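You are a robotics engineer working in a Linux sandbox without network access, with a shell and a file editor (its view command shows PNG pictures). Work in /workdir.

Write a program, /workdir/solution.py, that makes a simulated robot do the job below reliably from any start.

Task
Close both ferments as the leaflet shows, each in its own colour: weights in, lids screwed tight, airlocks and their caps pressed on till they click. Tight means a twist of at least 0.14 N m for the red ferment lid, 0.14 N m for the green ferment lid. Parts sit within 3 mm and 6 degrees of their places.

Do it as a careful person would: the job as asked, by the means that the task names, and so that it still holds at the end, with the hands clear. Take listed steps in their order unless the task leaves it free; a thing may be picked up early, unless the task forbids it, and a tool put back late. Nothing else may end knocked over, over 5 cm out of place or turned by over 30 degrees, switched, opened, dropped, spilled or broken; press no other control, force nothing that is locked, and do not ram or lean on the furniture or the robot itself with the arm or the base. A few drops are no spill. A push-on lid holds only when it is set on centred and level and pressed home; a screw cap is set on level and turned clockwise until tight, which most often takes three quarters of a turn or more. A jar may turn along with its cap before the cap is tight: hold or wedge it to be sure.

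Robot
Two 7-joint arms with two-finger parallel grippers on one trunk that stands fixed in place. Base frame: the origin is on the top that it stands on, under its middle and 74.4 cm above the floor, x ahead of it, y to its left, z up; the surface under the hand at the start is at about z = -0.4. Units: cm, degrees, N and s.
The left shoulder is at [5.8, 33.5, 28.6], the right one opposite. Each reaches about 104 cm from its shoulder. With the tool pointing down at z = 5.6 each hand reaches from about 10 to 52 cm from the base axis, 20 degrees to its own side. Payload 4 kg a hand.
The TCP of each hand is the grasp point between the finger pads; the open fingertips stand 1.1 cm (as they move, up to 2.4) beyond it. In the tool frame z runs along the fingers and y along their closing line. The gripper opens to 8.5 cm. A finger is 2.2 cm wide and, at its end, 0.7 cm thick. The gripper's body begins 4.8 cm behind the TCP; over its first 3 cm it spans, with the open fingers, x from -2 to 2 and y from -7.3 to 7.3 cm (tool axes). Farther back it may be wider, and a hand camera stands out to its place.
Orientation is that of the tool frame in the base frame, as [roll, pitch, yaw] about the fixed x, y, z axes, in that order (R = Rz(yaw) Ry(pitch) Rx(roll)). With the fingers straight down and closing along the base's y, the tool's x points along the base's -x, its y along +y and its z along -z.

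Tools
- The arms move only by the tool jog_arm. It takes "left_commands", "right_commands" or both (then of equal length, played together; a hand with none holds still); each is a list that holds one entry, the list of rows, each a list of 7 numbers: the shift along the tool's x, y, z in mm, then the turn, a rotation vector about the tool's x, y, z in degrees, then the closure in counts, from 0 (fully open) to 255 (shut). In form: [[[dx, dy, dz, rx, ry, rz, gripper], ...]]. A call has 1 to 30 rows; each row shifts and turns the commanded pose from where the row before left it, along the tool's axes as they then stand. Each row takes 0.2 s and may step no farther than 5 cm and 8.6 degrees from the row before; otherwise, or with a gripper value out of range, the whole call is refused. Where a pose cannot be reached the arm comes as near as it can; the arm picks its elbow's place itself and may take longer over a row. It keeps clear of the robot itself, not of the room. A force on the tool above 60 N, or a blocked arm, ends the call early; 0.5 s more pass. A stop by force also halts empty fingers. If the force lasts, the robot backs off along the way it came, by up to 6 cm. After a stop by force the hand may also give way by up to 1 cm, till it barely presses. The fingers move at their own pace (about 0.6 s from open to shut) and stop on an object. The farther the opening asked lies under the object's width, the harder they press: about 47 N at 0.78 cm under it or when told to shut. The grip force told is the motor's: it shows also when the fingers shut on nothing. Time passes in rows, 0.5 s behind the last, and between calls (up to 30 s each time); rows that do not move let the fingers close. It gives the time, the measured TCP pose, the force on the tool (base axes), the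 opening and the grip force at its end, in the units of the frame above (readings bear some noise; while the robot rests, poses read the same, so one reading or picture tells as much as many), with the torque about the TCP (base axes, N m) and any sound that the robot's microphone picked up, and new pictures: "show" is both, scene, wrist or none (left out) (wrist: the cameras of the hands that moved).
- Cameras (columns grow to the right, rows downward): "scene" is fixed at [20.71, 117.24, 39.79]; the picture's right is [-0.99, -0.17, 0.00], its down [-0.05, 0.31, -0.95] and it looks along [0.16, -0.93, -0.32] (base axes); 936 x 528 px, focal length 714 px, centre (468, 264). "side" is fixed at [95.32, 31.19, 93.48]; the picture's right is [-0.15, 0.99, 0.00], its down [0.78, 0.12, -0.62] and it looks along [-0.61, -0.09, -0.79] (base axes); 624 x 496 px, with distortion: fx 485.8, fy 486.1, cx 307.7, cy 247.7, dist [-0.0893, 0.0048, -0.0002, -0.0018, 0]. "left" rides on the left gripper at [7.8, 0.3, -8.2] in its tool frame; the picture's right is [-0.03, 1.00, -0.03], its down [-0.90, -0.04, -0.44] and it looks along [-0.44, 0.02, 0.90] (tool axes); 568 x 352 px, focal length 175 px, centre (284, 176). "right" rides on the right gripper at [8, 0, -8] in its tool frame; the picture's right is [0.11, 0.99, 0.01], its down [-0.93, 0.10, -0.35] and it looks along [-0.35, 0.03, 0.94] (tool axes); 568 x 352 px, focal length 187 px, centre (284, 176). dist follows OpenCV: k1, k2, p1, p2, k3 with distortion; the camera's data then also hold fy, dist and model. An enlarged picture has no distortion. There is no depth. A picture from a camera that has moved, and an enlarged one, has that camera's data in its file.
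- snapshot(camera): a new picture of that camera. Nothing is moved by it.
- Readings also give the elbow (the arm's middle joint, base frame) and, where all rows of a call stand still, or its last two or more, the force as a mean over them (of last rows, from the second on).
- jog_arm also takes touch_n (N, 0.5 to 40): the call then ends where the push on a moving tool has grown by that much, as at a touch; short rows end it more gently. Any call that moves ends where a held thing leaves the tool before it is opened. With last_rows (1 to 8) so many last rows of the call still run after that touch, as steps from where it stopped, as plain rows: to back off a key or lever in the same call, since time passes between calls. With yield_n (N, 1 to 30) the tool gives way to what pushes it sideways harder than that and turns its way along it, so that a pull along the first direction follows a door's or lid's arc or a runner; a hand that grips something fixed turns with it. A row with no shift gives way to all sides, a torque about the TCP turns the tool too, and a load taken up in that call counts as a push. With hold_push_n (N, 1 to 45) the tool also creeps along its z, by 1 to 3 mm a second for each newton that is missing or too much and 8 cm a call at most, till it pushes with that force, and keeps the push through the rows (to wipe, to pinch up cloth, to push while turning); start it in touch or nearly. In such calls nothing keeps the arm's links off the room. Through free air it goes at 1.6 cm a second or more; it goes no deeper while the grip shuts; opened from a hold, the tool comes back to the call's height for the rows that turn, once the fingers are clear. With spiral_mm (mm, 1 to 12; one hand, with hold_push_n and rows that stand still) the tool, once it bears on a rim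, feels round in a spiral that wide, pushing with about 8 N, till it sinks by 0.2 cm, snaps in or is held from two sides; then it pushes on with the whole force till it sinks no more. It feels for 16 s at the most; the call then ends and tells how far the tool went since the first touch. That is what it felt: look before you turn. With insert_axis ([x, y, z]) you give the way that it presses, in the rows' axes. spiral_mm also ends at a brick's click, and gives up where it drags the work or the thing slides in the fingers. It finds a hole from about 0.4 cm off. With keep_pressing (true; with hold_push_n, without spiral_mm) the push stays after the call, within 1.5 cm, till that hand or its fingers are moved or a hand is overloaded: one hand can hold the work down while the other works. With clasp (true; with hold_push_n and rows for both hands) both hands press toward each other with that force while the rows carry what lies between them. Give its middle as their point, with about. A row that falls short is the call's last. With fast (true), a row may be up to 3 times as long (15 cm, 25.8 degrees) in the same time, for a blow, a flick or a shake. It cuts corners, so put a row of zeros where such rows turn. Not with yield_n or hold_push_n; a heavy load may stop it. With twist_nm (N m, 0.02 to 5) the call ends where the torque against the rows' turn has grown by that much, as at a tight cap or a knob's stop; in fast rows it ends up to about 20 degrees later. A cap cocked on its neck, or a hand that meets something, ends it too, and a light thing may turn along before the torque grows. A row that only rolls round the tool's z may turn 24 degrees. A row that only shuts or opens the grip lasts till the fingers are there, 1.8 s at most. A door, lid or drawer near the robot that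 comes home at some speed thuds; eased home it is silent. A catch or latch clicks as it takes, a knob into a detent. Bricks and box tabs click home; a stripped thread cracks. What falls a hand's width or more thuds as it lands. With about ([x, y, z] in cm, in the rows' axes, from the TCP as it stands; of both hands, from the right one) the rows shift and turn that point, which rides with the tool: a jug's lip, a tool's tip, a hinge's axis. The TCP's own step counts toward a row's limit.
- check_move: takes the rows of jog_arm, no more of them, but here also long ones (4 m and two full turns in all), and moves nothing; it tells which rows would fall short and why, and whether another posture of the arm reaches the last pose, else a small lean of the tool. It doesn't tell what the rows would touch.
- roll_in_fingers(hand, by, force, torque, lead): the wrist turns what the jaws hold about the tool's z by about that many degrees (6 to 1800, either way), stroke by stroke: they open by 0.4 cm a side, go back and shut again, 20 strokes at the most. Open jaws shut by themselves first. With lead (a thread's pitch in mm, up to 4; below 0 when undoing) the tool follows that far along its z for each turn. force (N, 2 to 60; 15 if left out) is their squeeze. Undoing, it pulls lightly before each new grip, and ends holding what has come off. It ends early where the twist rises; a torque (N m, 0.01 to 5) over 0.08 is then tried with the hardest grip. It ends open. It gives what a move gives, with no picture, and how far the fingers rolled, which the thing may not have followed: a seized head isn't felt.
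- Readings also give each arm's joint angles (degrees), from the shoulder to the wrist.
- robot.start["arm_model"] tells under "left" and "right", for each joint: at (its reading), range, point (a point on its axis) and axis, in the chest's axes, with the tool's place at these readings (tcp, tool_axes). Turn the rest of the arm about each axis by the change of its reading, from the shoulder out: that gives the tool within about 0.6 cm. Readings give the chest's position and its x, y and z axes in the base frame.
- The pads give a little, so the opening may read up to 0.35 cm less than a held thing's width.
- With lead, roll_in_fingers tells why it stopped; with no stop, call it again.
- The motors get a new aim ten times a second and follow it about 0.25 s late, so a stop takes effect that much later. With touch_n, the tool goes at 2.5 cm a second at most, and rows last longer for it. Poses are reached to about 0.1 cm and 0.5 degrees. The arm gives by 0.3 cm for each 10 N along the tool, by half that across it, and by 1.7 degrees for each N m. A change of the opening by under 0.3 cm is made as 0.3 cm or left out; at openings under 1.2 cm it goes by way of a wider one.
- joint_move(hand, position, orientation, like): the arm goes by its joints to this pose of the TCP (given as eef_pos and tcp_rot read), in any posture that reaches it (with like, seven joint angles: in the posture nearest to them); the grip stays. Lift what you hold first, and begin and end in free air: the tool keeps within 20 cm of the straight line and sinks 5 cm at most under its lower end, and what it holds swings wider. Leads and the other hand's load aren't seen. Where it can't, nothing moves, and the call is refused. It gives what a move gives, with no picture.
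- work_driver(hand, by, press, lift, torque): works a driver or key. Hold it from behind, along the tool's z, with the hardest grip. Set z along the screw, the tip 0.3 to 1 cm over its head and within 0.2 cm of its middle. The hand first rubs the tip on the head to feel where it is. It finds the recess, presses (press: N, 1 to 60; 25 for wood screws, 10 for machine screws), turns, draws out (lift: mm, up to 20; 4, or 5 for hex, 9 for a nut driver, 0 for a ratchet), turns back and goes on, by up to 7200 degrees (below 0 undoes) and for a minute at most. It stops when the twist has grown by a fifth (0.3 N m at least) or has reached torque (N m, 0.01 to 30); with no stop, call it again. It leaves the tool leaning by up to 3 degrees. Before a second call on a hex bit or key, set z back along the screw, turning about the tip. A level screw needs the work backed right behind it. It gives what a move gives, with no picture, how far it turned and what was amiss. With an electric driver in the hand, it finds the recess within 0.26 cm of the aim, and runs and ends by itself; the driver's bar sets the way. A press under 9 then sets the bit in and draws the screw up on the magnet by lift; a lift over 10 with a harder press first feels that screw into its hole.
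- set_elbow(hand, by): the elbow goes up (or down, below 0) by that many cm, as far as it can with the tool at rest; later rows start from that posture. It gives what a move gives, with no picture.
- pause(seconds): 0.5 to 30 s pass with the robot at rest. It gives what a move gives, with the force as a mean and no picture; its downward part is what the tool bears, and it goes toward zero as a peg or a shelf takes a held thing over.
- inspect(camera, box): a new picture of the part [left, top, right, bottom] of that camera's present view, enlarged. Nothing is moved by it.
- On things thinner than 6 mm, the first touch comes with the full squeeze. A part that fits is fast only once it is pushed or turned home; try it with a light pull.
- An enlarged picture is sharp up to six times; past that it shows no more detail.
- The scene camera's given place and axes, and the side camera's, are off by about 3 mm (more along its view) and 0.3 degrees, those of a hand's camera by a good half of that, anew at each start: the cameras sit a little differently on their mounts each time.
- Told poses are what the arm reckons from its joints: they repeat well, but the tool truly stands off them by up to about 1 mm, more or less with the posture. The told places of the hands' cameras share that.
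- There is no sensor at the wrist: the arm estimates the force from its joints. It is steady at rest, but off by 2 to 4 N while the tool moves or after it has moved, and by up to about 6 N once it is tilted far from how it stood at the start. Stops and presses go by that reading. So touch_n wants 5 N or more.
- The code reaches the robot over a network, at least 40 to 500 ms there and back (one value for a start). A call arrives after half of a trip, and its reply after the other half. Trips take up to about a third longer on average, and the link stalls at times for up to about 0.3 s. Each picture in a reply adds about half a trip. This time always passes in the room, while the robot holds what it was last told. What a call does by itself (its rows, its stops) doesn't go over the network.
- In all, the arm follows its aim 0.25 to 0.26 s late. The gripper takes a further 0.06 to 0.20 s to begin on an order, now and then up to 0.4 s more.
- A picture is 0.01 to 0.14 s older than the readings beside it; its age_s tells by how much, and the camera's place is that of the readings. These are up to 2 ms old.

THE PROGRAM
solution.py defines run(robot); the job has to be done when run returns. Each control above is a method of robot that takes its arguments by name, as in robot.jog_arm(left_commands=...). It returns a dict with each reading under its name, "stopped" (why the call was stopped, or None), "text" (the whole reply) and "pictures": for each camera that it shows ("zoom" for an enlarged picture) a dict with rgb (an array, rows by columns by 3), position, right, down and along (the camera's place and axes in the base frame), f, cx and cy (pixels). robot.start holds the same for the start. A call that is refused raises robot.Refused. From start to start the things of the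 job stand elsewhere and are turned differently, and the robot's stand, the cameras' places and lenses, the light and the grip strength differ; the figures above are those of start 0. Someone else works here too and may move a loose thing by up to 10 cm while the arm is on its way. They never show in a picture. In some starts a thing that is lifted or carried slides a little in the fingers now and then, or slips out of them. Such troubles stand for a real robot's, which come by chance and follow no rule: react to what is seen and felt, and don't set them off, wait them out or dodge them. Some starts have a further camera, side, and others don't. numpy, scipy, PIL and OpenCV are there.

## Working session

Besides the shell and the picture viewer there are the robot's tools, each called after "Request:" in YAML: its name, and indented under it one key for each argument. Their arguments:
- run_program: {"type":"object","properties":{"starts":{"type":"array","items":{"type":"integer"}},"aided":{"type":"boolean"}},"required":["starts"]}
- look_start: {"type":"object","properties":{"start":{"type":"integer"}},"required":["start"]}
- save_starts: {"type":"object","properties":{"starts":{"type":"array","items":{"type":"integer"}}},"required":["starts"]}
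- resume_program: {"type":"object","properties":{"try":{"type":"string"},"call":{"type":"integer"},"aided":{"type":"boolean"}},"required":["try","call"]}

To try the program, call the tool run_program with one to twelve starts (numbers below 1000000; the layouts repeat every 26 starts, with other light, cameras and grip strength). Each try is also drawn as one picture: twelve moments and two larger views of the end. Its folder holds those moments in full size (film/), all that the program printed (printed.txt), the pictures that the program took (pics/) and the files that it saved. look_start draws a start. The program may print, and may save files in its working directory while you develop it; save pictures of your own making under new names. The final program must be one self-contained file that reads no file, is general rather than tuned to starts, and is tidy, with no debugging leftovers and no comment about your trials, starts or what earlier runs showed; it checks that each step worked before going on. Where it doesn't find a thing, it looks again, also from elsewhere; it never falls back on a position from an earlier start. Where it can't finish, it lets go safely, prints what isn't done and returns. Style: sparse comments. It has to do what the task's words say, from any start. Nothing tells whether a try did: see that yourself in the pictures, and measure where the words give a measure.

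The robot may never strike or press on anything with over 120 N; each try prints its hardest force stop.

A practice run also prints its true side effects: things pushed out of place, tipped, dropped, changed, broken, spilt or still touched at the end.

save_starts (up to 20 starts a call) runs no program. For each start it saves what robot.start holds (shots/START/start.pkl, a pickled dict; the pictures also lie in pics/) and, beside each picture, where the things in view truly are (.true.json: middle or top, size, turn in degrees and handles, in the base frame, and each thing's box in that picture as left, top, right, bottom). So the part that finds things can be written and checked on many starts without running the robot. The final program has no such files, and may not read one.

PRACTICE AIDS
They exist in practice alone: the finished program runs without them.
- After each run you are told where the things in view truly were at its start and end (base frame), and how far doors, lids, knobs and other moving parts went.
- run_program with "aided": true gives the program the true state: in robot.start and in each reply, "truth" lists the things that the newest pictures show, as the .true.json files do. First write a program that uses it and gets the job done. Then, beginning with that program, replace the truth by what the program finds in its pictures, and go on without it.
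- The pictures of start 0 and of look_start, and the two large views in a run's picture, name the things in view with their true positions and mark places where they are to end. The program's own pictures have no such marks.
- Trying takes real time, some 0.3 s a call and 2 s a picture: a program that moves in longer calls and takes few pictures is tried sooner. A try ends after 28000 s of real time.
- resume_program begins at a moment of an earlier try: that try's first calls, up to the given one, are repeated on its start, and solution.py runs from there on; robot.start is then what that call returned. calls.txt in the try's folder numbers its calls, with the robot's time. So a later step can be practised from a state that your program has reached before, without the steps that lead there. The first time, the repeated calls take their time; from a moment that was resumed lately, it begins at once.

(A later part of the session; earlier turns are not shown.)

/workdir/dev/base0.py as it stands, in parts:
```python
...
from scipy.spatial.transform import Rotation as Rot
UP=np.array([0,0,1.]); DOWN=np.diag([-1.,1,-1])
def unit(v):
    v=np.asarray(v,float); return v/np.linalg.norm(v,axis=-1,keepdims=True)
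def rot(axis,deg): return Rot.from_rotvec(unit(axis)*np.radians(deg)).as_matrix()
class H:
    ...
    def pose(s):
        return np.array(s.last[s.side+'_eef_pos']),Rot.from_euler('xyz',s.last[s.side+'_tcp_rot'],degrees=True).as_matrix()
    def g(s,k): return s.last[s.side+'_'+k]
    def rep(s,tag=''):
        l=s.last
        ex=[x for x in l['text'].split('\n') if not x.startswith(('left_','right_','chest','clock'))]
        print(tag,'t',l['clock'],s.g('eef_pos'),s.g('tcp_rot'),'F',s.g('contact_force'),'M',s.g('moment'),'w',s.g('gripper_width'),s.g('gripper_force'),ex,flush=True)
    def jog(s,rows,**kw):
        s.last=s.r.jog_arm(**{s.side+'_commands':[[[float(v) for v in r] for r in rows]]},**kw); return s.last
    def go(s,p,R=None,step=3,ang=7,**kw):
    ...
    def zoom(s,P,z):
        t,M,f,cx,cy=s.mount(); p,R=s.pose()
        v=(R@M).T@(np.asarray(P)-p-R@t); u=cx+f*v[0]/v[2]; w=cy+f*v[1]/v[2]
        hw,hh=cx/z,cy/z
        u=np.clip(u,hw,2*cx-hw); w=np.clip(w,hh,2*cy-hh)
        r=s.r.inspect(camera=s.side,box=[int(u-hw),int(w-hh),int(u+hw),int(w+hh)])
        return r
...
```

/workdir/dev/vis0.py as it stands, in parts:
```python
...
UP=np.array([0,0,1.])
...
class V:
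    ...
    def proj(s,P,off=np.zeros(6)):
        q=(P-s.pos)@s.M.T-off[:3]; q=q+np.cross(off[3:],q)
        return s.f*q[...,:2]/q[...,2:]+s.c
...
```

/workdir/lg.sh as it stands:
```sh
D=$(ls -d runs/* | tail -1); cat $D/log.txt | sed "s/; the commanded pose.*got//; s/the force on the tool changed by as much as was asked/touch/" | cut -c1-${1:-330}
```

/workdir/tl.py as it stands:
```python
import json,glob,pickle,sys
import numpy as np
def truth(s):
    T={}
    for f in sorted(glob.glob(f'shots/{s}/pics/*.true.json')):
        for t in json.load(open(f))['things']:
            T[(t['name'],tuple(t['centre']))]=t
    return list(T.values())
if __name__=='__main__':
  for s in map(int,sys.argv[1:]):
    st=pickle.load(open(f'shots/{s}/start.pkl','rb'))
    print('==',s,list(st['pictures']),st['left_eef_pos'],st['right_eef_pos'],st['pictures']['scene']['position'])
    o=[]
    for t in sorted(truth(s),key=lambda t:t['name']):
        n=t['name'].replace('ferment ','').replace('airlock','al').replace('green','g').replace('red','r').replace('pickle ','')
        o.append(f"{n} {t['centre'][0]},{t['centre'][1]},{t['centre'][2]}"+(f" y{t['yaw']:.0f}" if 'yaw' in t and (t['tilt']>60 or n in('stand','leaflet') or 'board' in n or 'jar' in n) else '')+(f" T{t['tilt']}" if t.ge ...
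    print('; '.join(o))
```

View /workdir/tmp/a.png

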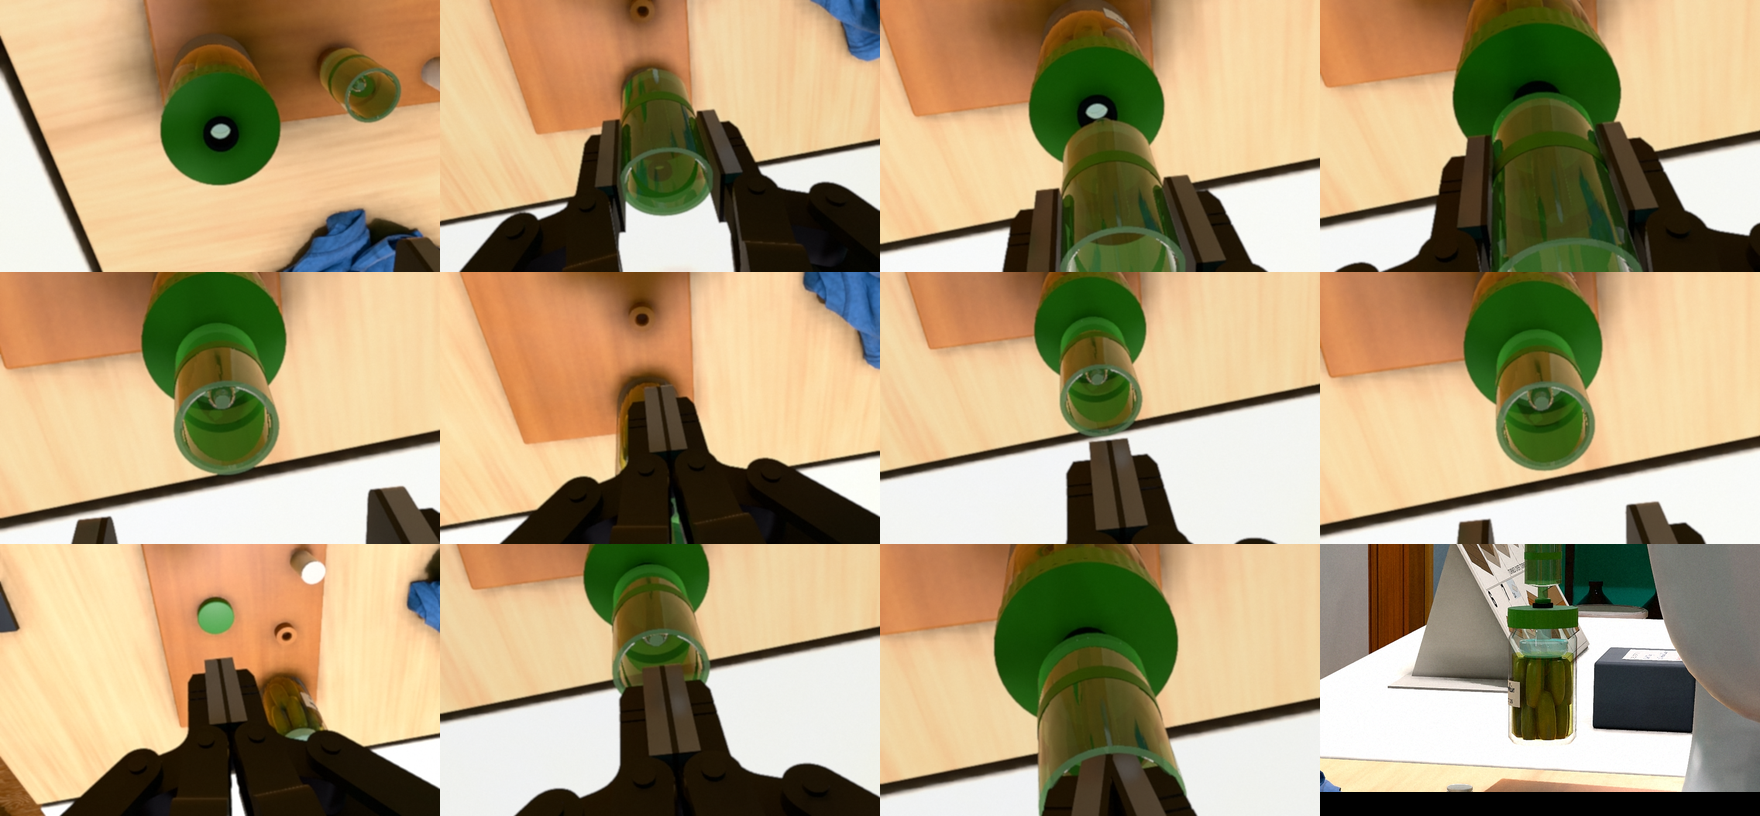

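```bash
cd /workdir; cat > dev/rect2.py <<'E'
import sys; sys.path[:0]=['dev','.']
from vis0 import *
def plane(f,o,ax,xr,zr,k):
    v=V(f); X,Z=np.meshgrid(np.arange(*xr,1/k),np.arange(*zr,1/k))
    q=v.proj(np.array(o)+X[...,None]*np.array(ax)-Z[...,None]*UP,np.array([-.123,-.131,.026,-.0029,.0043,.0008])).astype(np.float32); im=cv2.remap(v.rgb,q[...,0],q[...,1],cv2.INTER_CUBIC)
    im=(255*(im/255.)**.6).astype(np.uint8)
    im[::k,::2]=(0,255,255); im[::2,::k]=(0,255,255); im[-zr[0]*k]=(255,0,0); im[:,-xr[0]*k]=(255,0,0); return im
P='runs/004_start7/pics/'
a=plane(P+'010_zoom.png',[32.96,-20,18],[-1,0,0],(-7,12),(-22,4),24)
b=plane(P+'014_zoom.png',[33,-20.04,18.06],[1,0,0],(-9,9),(-22,4),24)
c=plane(P+'028_zoom.png',[33,-20.04,18.06],[1,0,0],(-7,7),(-10,3),48)
Image.fromarray(np.hstack([a,b,c])).save('tmp/a.png')
out=[]
for s in(6,5,12):
    v=V(f'shots/{s}/pics/000_scene.png'); im=v.rgb.copy()
    for c,r,zs in[((0,0),6,(0,10,20,40,60)),((6,33),4.7,(0,10,20,30)),((6,-33),4.7,(0,10,20,30))]:
      for z in zs:
        t=np.linspace(0,6.3,30); cv2.polylines(im,[v.proj(np.c_[c[0]+r*np.cos(t),c[1]+r*np.sin(t),z+0*t]).astype(np.int32)],0,(255,0,255))
    out.append(cv2.resize(im,(624,352),interpolation=cv2.INTER_AREA))
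Image.fromarray(np.hstack(out)).save('tmp/b.png')
E
python3 dev/rect2.py
```

```text
(no output)
```

View /workdir/tmp/a.png

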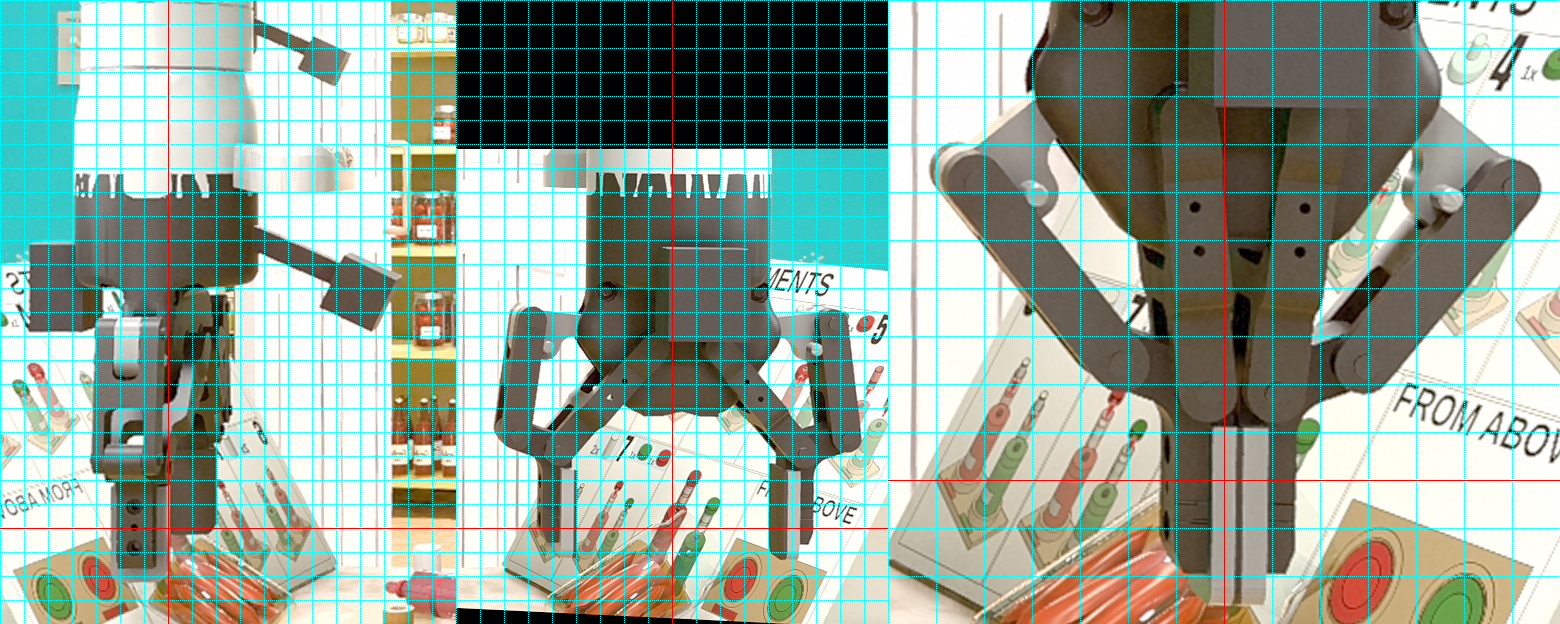

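View /workdir/tmp/b.png

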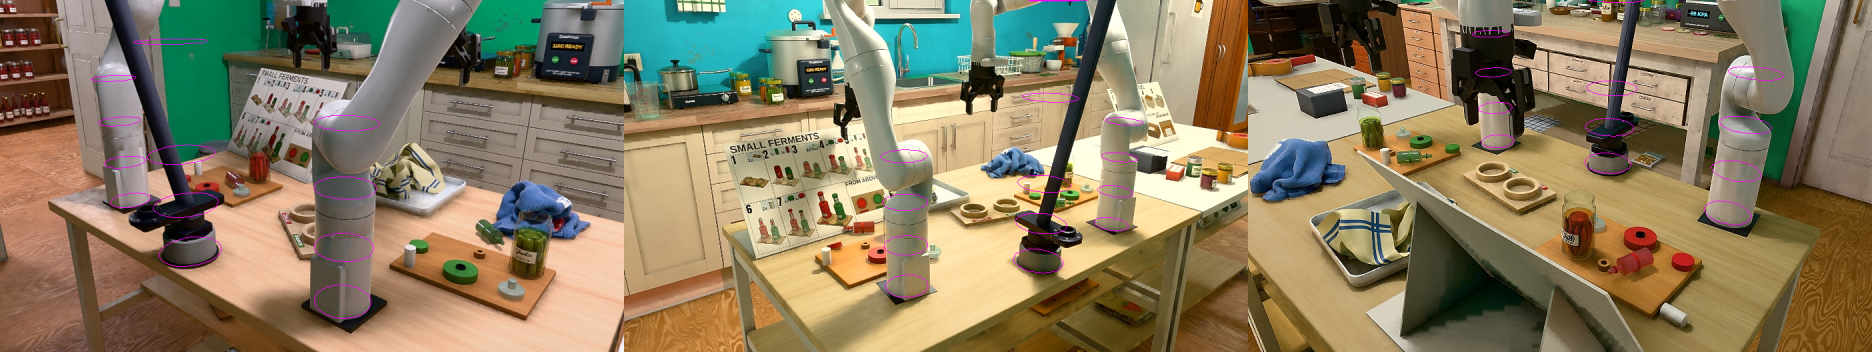

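```bash
cd /workdir; mkdir -p src
cat > build.py <<'E'
import glob,sys
parts=[open(f).read().strip('\n') for f in sorted(glob.glob('src/*.py'))]
open('lib.py','w').write('\n\n\n'.join(parts)+'\n')
open('solution.py','w').write('\n\n\n'.join(parts+[open(f).read().strip('\n') for f in sys.argv[1:]])+'\n')
E
cat > dev/logx.py <<'E'
import pickle, time, sys
_lf = open('log.txt', 'a')
def print(*a, **k):
    with np.printoptions(precision=2, suppress=True, linewidth=200):
        _lf.write(' '.join(f'{x:.2f}' if isinstance(x, float) else str(x) for x in a) + '\n'); _lf.flush()
E
cat > src/00_head.py <<'E'
"""Close two small ferments: jars into the stand, then weights, lids, airlocks, bells and caps.

Every part is a body of revolution, found by fitting its outline in the hand cameras.
Lengths are in cm and angles in degrees. A part's pose is its foot (the middle of its
underside) and its axis (which points up once it is fitted).
"""
import itertools
from dataclasses import dataclass, field

import cv2
import numpy as np
from scipy import ndimage
from scipy.spatial.transform import Rotation

X, Y, UP = np.eye(3)


class Setback(Exception):
    """A step did not work; it may be tried again after a new look."""


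class Dropped(Setback):
    """The held part has left the fingers."""


def norm(v):
    return np.linalg.norm(v, axis=-1)


def unit(v):
    v = np.asarray(v, float)
    return v / np.maximum(norm(v), 1e-9)[..., None]


def dot(a, b):
    return np.einsum('...i,...i->...', a, b)


def angle(a, b):
    return np.degrees(np.arccos(np.clip(dot(unit(a), unit(b)), -1, 1)))


def turn(axis, degrees):
    return Rotation.from_rotvec(unit(axis) * np.radians(degrees)[..., None]).as_matrix()


def direction(tilt, azimuth):
    """Unit vectors that lean by tilt from the vertical toward azimuth."""
    t, a = np.broadcast_arrays(np.radians(tilt), np.radians(azimuth))
    return np.stack([np.sin(t) * np.cos(a), np.sin(t) * np.sin(a), np.cos(t)], -1)


def bearing(v):
    return np.degrees(np.arctan2(v[..., 1], v[..., 0]))


def wrap(degrees):
    return (degrees + 180) % 360 - 180


def frame(z, x):
    """Axes (as columns) with this z, and with x as near to the given one as can be."""
    z = unit(z)
    y = unit(np.cross(z, x))
    return np.stack(np.broadcast_arrays(np.cross(y, z), y, z), -1)


def any_frame(z):
    return frame(z, X if abs(z[2]) > 0.7 else UP)


def swing(a, b):
    """The least rotation that takes direction a to b."""
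    return turn(np.cross(a, b), angle(a, b))


def at_height(point, z):
    return np.array([point[0], point[1], z])


def grid(*axes):
    return np.stack(np.meshgrid(*axes, indexing='ij'), -1).reshape(-1, len(axes)).astype(float)


def circle(radius, height=0.0, count=16):
    return radius * direction(90, np.arange(count) * 360 / count) + height * UP
E
cat > src/10_chain.py <<'E'
# ---------------------------------------------------------------- arm and gripper geometry

class Chain:
    """Kinematics of one arm. Postures are planned with the elbow straight up."""

    def __init__(self, model, chest, chest_axes):
        axes = np.array(chest_axes)
        self.limits = np.array(model['range'])
        self.points = np.array(model['point']) @ axes + chest
        self.axes = unit(np.array(model['axis']) @ axes)
        self.tcp = np.array(model['tcp']) @ axes + chest
        self.rot = (np.array(model['tool_axes']) @ axes).T
        upright = self._forward(-np.array([model['at']]))
        self.points, self.axes, self.tcp, self.rot = (item[0] for item in upright)
        self.signs = np.sign(self.axes.sum(1))
        self.shoulder = at_height(self.points[0], self.points[1, 2])
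        self.upper, self.fore = np.diff(self.points[[1, 3, 5], 2])
        self.offset = self.points[5, 1] - self.points[0, 1]
        self.wrist = self.rot.T @ (self.points[5] - self.tcp)

    def _forward(self, q):
        rot, shift = np.tile(np.eye(3), (len(q), 1, 1)), np.zeros((len(q), 3))
        points, axes = [], []
        for point, axis, degrees in zip(self.points, self.axes, q.T):
            points.append(rot @ point + shift)
            axes.append(rot @ axis)
            rot = rot @ turn(axis, degrees)
            shift = points[-1] - rot @ point
        return np.stack(points, 1), np.stack(axes, 1), rot @ self.tcp + shift, rot @ self.rot

    def forward(self, q):
        return self._forward(q)[2:]

    def spine(self, q):
        """Points along the middle of the arm, from the shoulder to the TCP."""
        points, _, tcp, _ = self._forward(q)
        knots = [points[:, 1], points[:, 3], points[:, 5], tcp]
        return np.concatenate([np.linspace(a, b, 8, axis=1) for a, b in itertools.pairwise(knots)], 1)

    def solve(self, p, rot):
        """Both wrist solutions for each pose, shaped (n, 2, 7)."""
        wrist = p + rot @ self.wrist - self.shoulder
        out = np.sqrt(np.maximum(norm(wrist[:, :2]) ** 2 - self.offset ** 2, 1))
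        azimuth = bearing(wrist) - np.degrees(np.arctan2(self.offset, out))
        span = out ** 2 + wrist[:, 2] ** 2 - self.upper ** 2 - self.fore ** 2
        elbow = np.arccos(np.clip(span / (2 * self.upper * self.fore), -1, 1))
        inner = np.arctan2(self.fore * np.sin(elbow), self.upper + self.fore * np.cos(elbow))
        lean, elbow = np.degrees(np.arctan2(out, wrist[:, 2]) - inner), np.degrees(elbow)
        rest = (turn(UP, azimuth) @ turn(Y, lean + elbow)).swapaxes(1, 2) @ rot @ self.rot.T
        roll, bend = bearing(rest[:, :, 2]), angle(rest[:, :, 2], UP)
        spin = bearing(rest[:, 2] * [-1, 1, 1])
        q = np.stack([azimuth, lean, 0 * lean, elbow, roll, bend, spin], -1)
        flipped = q * [1, 1, 1, 1, 1, -1, 1] + [0, 0, 0, 0, 180, 0, 180]
        return wrap(np.stack([q, flipped], 1) * self.signs)

    def nearest(self, p, rot, like):
        """The postures that continue from `like`; they may lie beyond the joints' ends."""
        like = np.atleast_2d(like)[:, None]
        change = wrap(self.solve(np.atleast_2d(p), rot.reshape(-1, 3, 3)) - like)
        best = np.abs(change).sum(-1).argmin(1)
        return (like + change)[np.arange(len(best)), best]

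    def slack(self, q):
        """Degrees left to the nearest end of a joint; a stretched elbow counts as an end."""
        low = self.limits[:, 0] + [0, 0, 0, 18, 0, 0, 0]
        return np.minimum(q - low, self.limits[:, 1] - q).min(-1)

    def strain(self, q):
        """How awkward the postures are; infinite where they can't be taken."""
        slack = self.slack(q)
        cost = (q[..., 6] / 170) ** 4 + (q[..., 4] / 110) ** 2 + np.maximum(0, 1 - slack / 12) ** 2
        cost = cost + 0.6 * np.maximum(0, 1 - np.abs(q[..., 5]) / 20) + 0.3 * (q[..., 5] < 0)
        return np.where(slack > 2, cost, np.inf)


OPEN = 8.5


def reach(width):
    """How far the fingertips stand beyond the TCP at this opening."""
    return np.sqrt(5.715 ** 2 - (width / 2 - 0.6) ** 2) - 3.315


def tool_blocks(width):
    """The gripper and wrist as convex clouds of points in the tool frame, the two pads first."""
    inner, tip = width / 2, reach(width)
    pad = np.vstack([grid([-1.1, 0, 1.1], [inner, inner + 0.72], tip - np.array([0.35, 1.2, 2.4, 3.7])),
                     grid([-0.8, 0, 0.8], [inner, inner + 0.72], [tip])])
    back = grid([-0.75, 0.75], [inner + 0.7, inner + 1.35], tip - np.array([0.7, 2.0, 3.7]))
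    knuckle = np.vstack([grid([-1.9, 0, 1.9], [inner + 0.1, inner + 1.4], [tip - 3.9, tip - 5.2]),
                         grid([-1.4, 1.4], [inner + 3.2], [tip - 4.6, tip - 5.8])])
    link = np.vstack([knuckle[-4:], grid([-1.4, 1.4], [6.3 + 0.15 * inner], [-6.2 - 0.6 * inner, -9]),
                      grid([-1.9, 1.9], [inner + 0.1], [tip - 4.6]), grid([-1.9, 1.9], [1.0], [-8])])
    blocks = [block * [1, side, 1] for block in (pad, back, knuckle, link) for side in (1, -1)]
    blocks.append(np.vstack([grid([-1.7, 0, 1.7], [-2, 0, 2], [-4.8]), grid([-1.7, 1.7], [-4.2, 4.2], [-8])]))
    blocks.append(np.vstack([circle(4.0, z, 10) for z in (-10, -13, -19, -23)]))
    blocks.append(np.vstack([circle(5.0, z, 10) for z in (-27, -31, -35)]))
    blocks.append(grid([6.4, 9.9], [-1.9, 1.9], [-8.0, -11.5]))
    blocks.append(grid([-5.8], [-1.9, 1.9], [-8.1, -11.9]))
    blocks.append(circle(8.2, -14.5, 14))
    return blocks
E
cat > dev/survey0.py <<'E'
def run(robot):
    st=robot.start; T0=time.time()
    data={'start':{k:v for k,v in st.items() if k!='pictures'},'views':[],'pads':[],'truth':{}}
    hs={s:H(robot,s) for s in('left','right')}; ch={s:Chain(st['arm_model'][s],st['chest position'],st['chest axes']) for s in hs}
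    for s,h in hs.items():
        c=st['pictures'][s]; p,R=h.pose(); h.m=(R.T@(c['position']-p),R.T@np.array([c['right'],c['down'],c['along']]).T,c['f'],c['cx'],c['cy'])
    def keep(r):
        for t in r.get('truth',[]): data['truth'][t['name'],round(t['centre'][1]/8) if t['name'] in('pickle weight','airlock bell') else 0]=t
        c=dict(next(iter(r['pictures'].values()))); c['rgb']=cv2.imencode('.png',c['rgb'])[1]; return c
    def travel(s,p,R):
        h=hs[s]; c=ch[s]; p0,R0=h.pose(); q0=c.nearest(p0,R0,h.g('joint angles'))[0]
        q=c.solve(p[None],R[None])[0]; q=q[c.strain(q).argmin()]
        for n in range(2,90):
            P,Rs=c.forward(np.linspace(q0,q,n+1)); w=Rot.from_matrix(Rs[:-1].swapaxes(1,2)@Rs[1:]).as_rotvec(degrees=True)
            if norm(w).max()<8 and norm(np.diff(P,axis=0)).max()<4.5: break
        rows=np.c_[np.einsum('nji,nj->ni',Rs[:-1],np.diff(P,axis=0))*10,w,np.zeros(n)]
        for i in range(0,n,30): h.jog(rows[i:i+30])
        h.rep(f'{s} n={n}'); print('   want',p,q,'got',h.g('joint angles'))
    for s,h in hs.items(): h.go(at_height(h.pose()[0],37))
    def park(s):
        sg=1 if s=='left' else -1
        travel(s,np.array([16,sg*62,40.]),frame(-UP,-direction(90,-30 if sg>0 else -150)) if 0 else ch[s].forward(np.array([[-72,0,0,100,0,80,0.]]))[1][0])
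    park('right')
    for s,sg in(('left',1),('right',-1)):
        h=hs[s]
        for cam,tg in[((26,6,49),(32,18)),((42,28,49),(31,31)),((25,52,49),(33,40))]:
            cam=np.array(cam)*[1,sg,1.]; tg=np.array([tg[0],tg[1]*sg,0.])
            R=frame(tg-cam,-X+(.25*Y))@turn(Y,6); p=cam-R@h.m[0]
            travel(s,p,R)
            v={'side':s,'pose':h.pose(),'tiles':[],'whole':keep(robot.snapshot(camera=s))}
            for x in(100,279):
                for y in(0,109): v['tiles'].append(keep(robot.inspect(camera=s,box=[x,y,x+189,y+117])))
            data['views'].append(v)
            if len(data['views'])%3==1:
                p,R=h.pose()
                data['pads'].append({'side':s,'pose':(p,R),'w':h.g('gripper_width'),'tiles':[keep(h.zoom(p+R@[0.3,y,0],5)) for y in(-4.5,4.5)]})
        park(s)
    pickle.dump(data,open('survey.pkl','wb')); print('real',time.time()-T0)
E
python3 - <<'E'
import re
s=open('dev/base0.py').read()
s=s.replace("UP=np.array([0,0,1.]); ","").replace("def unit(v):\n    v=np.asarray(v,float); return v/np.linalg.norm(v,axis=-1,keepdims=True)\n","")
open('dev/base1.py','w').write(s)
E
python3 build.py dev/base1.py dev/logx.py dev/survey0.py; python3 - <<'E'
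from lib import *
import pickle
np.set_printoptions(precision=2,suppress=True,linewidth=150)
st=pickle.load(open('shots/0/start.pkl','rb'))
for s,sg in(('left',1),('right',-1)):
    c=Chain(st['arm_model'][s],st['chest position'],st['chest axes'])
    print(c.signs,c.upper,c.fore,c.offset,c.wrist,c.rot.ravel())
    s2=pickle.load(open('shots/5/start.pkl','rb')); print(c.forward(np.array([s2[s+'_joint angles']]))[0],s2[s+'_eef_pos'])
    for cam,tg in[((26,6,49),(32,18)),((42,28,49),(31,31)),((25,52,49),(33,40))]:
        cam=np.array(cam)*[1,sg,1.]; tg=np.array([tg[0],tg[1]*sg,0.])
        R=frame(tg-cam,-X+.25*Y)@turn(Y,6); p=cam-R@[8,0,-8.3]
        q=c.solve(p[None],R[None])[0]; P,Rs=c.forward(q); print(q[0],c.strain(q),norm(P-p),np.abs(Rs-R).max())
    print(c.forward(np.array([[-72,0,0,100,0,80,0.]]))[0])
E
```

```text
[-1.  1.  1.  1.  1.  1.  1.] 42.07472933127414 31.4355422490911 -0.12202411627219334 [  0.    -0.02 -30.95] [-1.  0. -0. -0. -1.  0. -0.  0.  1.]
[[47.78 25.89 25.61]] [47.77, 25.89, 25.58]
[ 51.61  17.84   0.    68.79  10.45 104.54 143.7 ] [0.52 2.98] [0.02 0.06] 0.00025712643289230175
[   9.67   28.2     0.     57.94    1.84  112.87 -175.26] [inf inf] [0.03 0.06] 0.0002537554288460364
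[ -41.06    3.13    0.     84.45  -11.48   97.99 -126.55] [0.32 2.87] [0.03 0.06] 0.0002693029171967898
[[15.69 62.39 34.26]]
[ 1.  1. -1.  1. -1.  1. -1.] 42.08146403536445 31.43690433092567 0.12418750308167148 [ -0.01   0.01 -30.95] [-1.  0. -0. -0. -1.  0. -0.  0.  1.]
[[ 44.03 -13.28  29.34]] [43.99, -13.3, 29.29]
[ 47.44  12.74   0.    73.58   9.23 102.02 120.2 ] [0.26 3.15] [0.02 0.06] 0.00040957287712060225
[  3.98  27.26   0.    58.91   0.63 112.34 161.15] [1.18  inf] [0.02 0.05] 0.00033981075979605535
[ -46.62    7.63    0.     81.54  -12.89   99.54 -148.51] [0.6  2.73] [0.03 0.04] 0.00025805499295167636
[[ 15.7  -62.42  34.26]]
```

```bash
cd /workdir; sed -i 's/\[((26,6,49),(32,18)),((42,28,49),(31,31)),((25,52,49),(33,40))\]/[((28,7,49),(32,19)),((46,28,49),(33,31)),((32,53,49),(34,41))]/; s/frame(tg-cam,-X+(.25\*Y))@turn(Y,6)/frame(tg-cam,X)@turn(Y,8)/' dev/survey0.py; python3 build.py dev/base1.py dev/logx.py dev/survey0.py; python3 - <<'E'
from lib import *
import pickle
np.set_printoptions(precision=2,suppress=True,linewidth=150)
st=pickle.load(open('shots/0/start.pkl','rb'))
for s,sg in(('left',1),):
    c=Chain(st['arm_model'][s],st['chest position'],st['chest axes'])
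    for cam,tg in[((28,7,49),(32,19)),((46,28,49),(33,31)),((32,53,49),(34,41))]:
        cam=np.array(cam)*[1,sg,1.]; tg=np.array([tg[0],tg[1]*sg,0.])
        R=frame(tg-cam,X)@turn(Y,8); p=cam-R@[8,0,-8.3]
        q=c.solve(p[None],R[None])[0]; print(p,q[0],c.strain(q))
E
```

```text
[21.99  9.34 39.44] [ 73.02   1.1    0.    92.3   16.06  95.87 -71.16] [0.05 2.7 ]
[37.07 28.45 41.72] [ 10.25   5.41   0.    81.09   2.25 100.85 -10.18] [ 0. inf]
[25.61 50.72 39.68] [-60.82  -3.71   0.    96.11 -15.69  94.43  59.29] [0.04 2.8 ]
```

Request:
run_program:
  starts: [1,3,8]
  aided: true

```text
start 1: the program ran to its end; ended at 38 s after 46 calls; force stops 0; side effects: none; picture: runs/008_start1/film.png
truly, at the start (base frame, cm): ferment stand middle [23.5, -12.5, 0.9], turned -52.0 degrees; chilli jar middle [22.1, 26.4, 6.2], turned -110.0 degrees; pickle weight middle [18.3, 15.3, 1.5], turned -21.0 degrees; airlock bell middle [21.1, 41.5, 2.4], turned 153.0 degrees; gherkin jar middle [38.2, -52.2, 6.2], turned -91.0 degrees; pickle weight middle [29.1, -53.3, 1.9], turned -85.0 degrees; airlock bell middle [38.3, -33.2, 2.4], turned 21.0 degrees; red ferment lid middle [12.8, 24.1, 1.2], turned -98.0 degrees; red airlock middle [33.2, 31.5, 0.9], turned -2.0 degrees; red airlock cap middle [17.4, 42.0, 0.9], turned 32.0 degrees; green ferment lid middle [28.3, -44.3, 1.5], turned -85.0 degrees; green airlock middle [41.1, -42.0, 2.1], turned -33.0 degrees; green airlock cap middle [31.5, -33.7, 1.1], turned -122.0 degrees; ferment leaflet middle [47.4, 37.1, 12.5], turned -83.0 degrees; butter muslin middle [57.3, 1.3, 2.5], its own corners [[44.8, 5.8, 3.2], [52.0, -5.5, -0.3], [56.4, -10.2, 1.3], [57.4, 1.9, 6.0]], 28% lying open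; enamel tray middle [54.9, -1.6, 0.5], turned -99.0 degrees
truly, at the end (base frame, cm): ferment stand middle [23.5, -12.5, 0.9], turned -52.0 degrees; chilli jar middle [22.1, 26.4, 6.2], turned -110.0 degrees; pickle weight middle [18.3, 15.3, 1.5], turned -21.0 degrees; airlock bell middle [21.1, 41.5, 2.4], turned 153.0 degrees; gherkin jar middle [38.2, -52.2, 6.2], turned -91.0 degrees; pickle weight middle [29.1, -53.3, 1.9], turned -85.0 degrees; airlock bell middle [38.3, -33.2, 2.4], turned 21.0 degrees; red ferment lid middle [12.8, 24.1, 1.2], turned -98.0 degrees; red airlock middle [33.2, 31.5, 0.9], turned -2.0 degrees; red airlock cap middle [17.4, 42.0, 0.9], turned 32.0 degrees; green ferment lid middle [28.3, -44.3, 1.5], turned -85.0 degrees; green airlock middle [41.1, -42.0, 2.1], turned -33.0 degrees; green airlock cap middle [31.5, -33.7, 1.1], turned -122.0 degrees

start 3: the program ran to its end; ended at 55 s after 46 calls; force stops 0; side effects: none; picture: runs/008_start3/film.png
truly, at the start (base frame, cm): ferment stand middle [21.4, -13.2, 0.9], turned -130.0 degrees; chilli jar middle [46.2, 16.7, 4.8], turned -104.0 degrees; pickle weight middle [21.2, 20.7, 1.5], turned 63.0 degrees; airlock bell middle [29.1, 20.0, 2.4], turned -171.0 degrees; gherkin jar middle [26.2, -51.0, 6.2], turned -104.0 degrees; pickle weight middle [17.1, -50.0, 1.9], turned -98.0 degrees; airlock bell middle [31.1, -43.5, 2.4], turned 105.0 degrees; red ferment lid middle [41.9, 35.3, 1.5], turned 6.0 degrees; red airlock middle [33.9, 34.9, 2.1], turned -26.0 degrees; red airlock cap middle [24.3, 29.2, 1.1], turned 45.0 degrees; green ferment lid middle [18.3, -41.1, 1.5], turned -98.0 degrees; green airlock middle [37.1, -32.5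, 0.9], turned -133.0 degrees; green airlock cap middle [18.2, -33.2, 1.1], turned -144.0 degrees; blue t-shirt middle [48.8, -42.6, 1.7], its own corners (two of the hem, then the upper outer ends) [[54.3, -33.8, -0.6], [50.8, -37.6, 1.0], [46.2, -30.1, 1.0], [56.3, -51.2, -0.6]], the middle of its top edge [43.9, -35.0, -0.6], 23% lying open; butter muslin middle [52.8, -15.0, 2.4], its own corners [[40.2, -10.8, 3.2], [47.7, -22.0, -0.3], [52.2, -26.5, 1.2], [52.7, -14.4, 5.8]], 28% lying open; ferment leaflet middle [61.7, 26.0, 12.5], turned -107.0 degrees
truly, at the end (base frame, cm): ferment stand middle [21.4, -13.2, 0.9], turned -130.0 degrees; chilli jar middle [46.2, 16.7, 4.8], turned -104.0 degrees; pickle weight middle [21.2, 20.7, 1.5], turned 63.0 degrees; airlock bell middle [29.1, 20.0, 2.4], turned -171.0 degrees; gherkin jar middle [26.2, -51.0, 6.2], turned -104.0 degrees; pickle weight middle [17.1, -50.0, 1.9], turned -98.0 degrees; airlock bell middle [31.1, -43.5, 2.4], turned 105.0 degrees; red ferment lid middle [41.9, 35.3, 1.5], turned 6.0 degrees; red airlock middle [33.9, 34.9, 2.1], turned -26.0 degrees; red airlock cap middle [24.3, 29.2, 1.1], turned 45.0 degrees; green ferment lid middle [18.3, -41.1, 1.5], turned -98.0 degrees; green airlock middle [37.1, -32.5, 0.9], turned -133.0 degrees; green airlock cap middle [18.2, -33.2, 1.1], turned -144.0 degrees

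start 8: the program ran to its end; ended at 45 s after 46 calls; force stops 0; side effects: none; picture: runs/008_start8/film.png
truly, at the start (base frame, cm): ferment stand middle [22.6, 0.7, 0.8], turned -55.0 degrees; chilli jar middle [17.6, 39.2, 6.1], turned -94.0 degrees; pickle weight middle [21.0, 19.8, 1.4], turned -2.0 degrees; airlock bell middle [20.2, 48.4, 0.2], turned 176.0 degrees; gherkin jar middle [35.7, -43.6, 6.1], turned -90.0 degrees; pickle weight middle [26.5, -44.9, 1.8], turned -84.0 degrees; airlock bell middle [38.5, -37.7, 2.3], turned -82.0 degrees; red ferment lid middle [17.0, 28.6, 1.4], turned 119.0 degrees; red airlock middle [31.9, 26.7, 1.9], turned 130.0 degrees; red airlock cap middle [32.9, 32.8, 0.6], turned 14.0 degrees; green ferment lid middle [25.6, -35.9, 1.4], turned -84.0 degrees; green airlock middle [34.8, -35.0, 4.6], turned -84.0 degrees; green airlock cap middle [21.5, -25.9, 1.0], turned 67.0 degrees; ferment leaflet middle [50.7, 31.1, 12.4], turned -81.0 degrees; butter muslin middle [50.9, -3.1, 2.3], its own corners [[37.7, -2.7, 2.9], [48.0, -11.2, -0.4], [53.5, -14.3, 1.2], [50.6, -2.5, 5.7]], 29% lying open; enamel tray middle [49.5, -6.6, 0.4], turned -81.0 degrees
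truly, at the end (base frame, cm): ferment stand middle [22.6, 0.7, 0.8], turned -55.0 degrees; chilli jar middle [17.6, 39.2, 6.1], turned -94.0 degrees; pickle weight middle [21.0, 19.8, 1.4], turned -2.0 degrees; airlock bell middle [20.2, 48.4, 0.2], turned 176.0 degrees; gherkin jar middle [35.7, -43.6, 6.1], turned -90.0 degrees; pickle weight middle [26.5, -44.9, 1.8], turned -84.0 degrees; airlock bell middle [38.5, -37.7, 2.3], turned -82.0 degrees; red ferment lid middle [17.0, 28.6, 1.4], turned 119.0 degrees; red airlock middle [31.9, 26.7, 1.9], turned 130.0 degrees; red airlock cap middle [32.9, 32.8, 0.6], turned 14.0 degrees; green ferment lid middle [25.6, -35.9, 1.4], turned -84.0 degrees; green airlock middle [34.8, -35.0, 4.6], turned -84.0 degrees; green airlock cap middle [21.5, -25.9, 1.0], turned 67.0 degrees; fruit leather box middle [19.0, -83.4, 0.9], turned -80.0 degrees; little jam jar middle [8.7, -85.5, 2.6], turned -76.0 degrees
```

```bash
cd /workdir; sh lg.sh 200 | cut -d F -f1; python3 - <<'E'
import pickle,cv2,glob,numpy as np
from PIL import Image
d=pickle.load(open(sorted(glob.glob('runs/*start8/survey.pkl'))[-1],'rb'))
o=[]
for v in d['views']:
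    t=[cv2.imdecode(c['rgb'],1) for c in v['tiles']]
    o.append(cv2.resize(np.hstack([np.vstack(t[:2]),np.vstack(t[2:])]),None,fx=.55,fy=.55,interpolation=cv2.INTER_AREA))
print([(c['f'],c['cx'],c['cy']) for c in v['tiles']],v['whole']['f'])
Image.fromarray(np.vstack([np.hstack(o[:3]),np.hstack(o[3:])])).save('tmp/a.png')
E
```

```text
right n=32 t 10.70 [16.01, -61.96, 39.92] [-179.8, 0.0, -72.1] 
   want [ 16. -62.  40.] [-71.25  -1.02   0.    90.51  -0.    90.51  -0.74] got [-55.2, -1.6, 15.7, 91.2, 0.2, 90.3, -1.2]
left n=24 t 16.20 [22.62, 9.74, 39.68] [-166.2, -12.4, -3.0] 
   want [22.58  9.7  39.69] [ 71.87   0.86   0.    92.11  16.27  95.95 -69.93] got [39.9, 1.7, -32.8, 91.5, 17.2, 95.9, -70.8]
left n=7 t 20.70 [37.66, 28.7, 41.72] [-176.1, 6.8, 0.6] 
   want [37.67 28.86 41.7 ] [  9.46   6.11   0.    80.36   2.35 100.84  -9.37] got [4.4, 6.4, -6.5, 80.0, 3.2, 101.0, -10.9]
left n=7 t 24.80 [26.28, 51.24, 39.72] [166.0, -9.6, 2.5] 
   want [26.2  51.15 39.71] [-60.23  -2.83   0.    95.26 -15.77  94.24  58.73] got [-32.8, -3.5, 25.3, 95.5, -14.2, 94.0, 56.3]
left n=10 t 28.70 [15.97, 62.05, 39.99] [179.7, 0.1, 72.0] 
   want [16. 62. 40.] [-71.23  -1.03   0.    90.52   0.    90.51  -0.77] got [-41.0, -2.0, 29.5, 91.2, 0.7, 90.6, -1.5]
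right n=16 t 32.70 [22.51, -9.29, 39.2] [165.6, -12.1, 3.0] 
   want [22.54 -9.29 39.22] [ 72.15   1.41   0.    92.41  16.2   95.22 -70.42] got [20.6, 5.1, -56.0, 90.9, 19.7, 96.9, -74.9]
right n=6 t 36.50 [37.6, -28.43, 41.24] [176.6, 7.0, -0.3] 
   want [ 37.52 -28.37  41.34] [ 10.26   6.     0.    81.15   2.25 100.2  -10.21] got [-18.1, 8.3, -33.7, 80.2, 6.0, 100.5, -15.0]
right n=7 t 40.60 [26.22, -50.48, 39.4] [-166.1, -10.0, -2.7] 
   want [ 26.15 -50.57  39.48] [-59.74  -3.52   0.    96.32 -15.82  93.75  58.37] got [-58.7, -3.7, 0.8, 96.6, -15.8, 93.4, 57.9]
right n=10 t 44.40 [15.94, -62.11, 39.93] [-179.9, 0.2, -72.2] 
   want [ 16. -62.  40.] [-71.25  -1.02   0.    90.51  -0.    90.51  -0.74] got [-64.6, -1.0, 6.7, 90.6, 0.0, 90.6, -0.8]
real 67.99
[(478.0, 553.0, 528.9), (478.0, 553.0, 201.5), (478.0, 15.0, 528.9), (478.0, 15.0, 201.5)] 159.1
```

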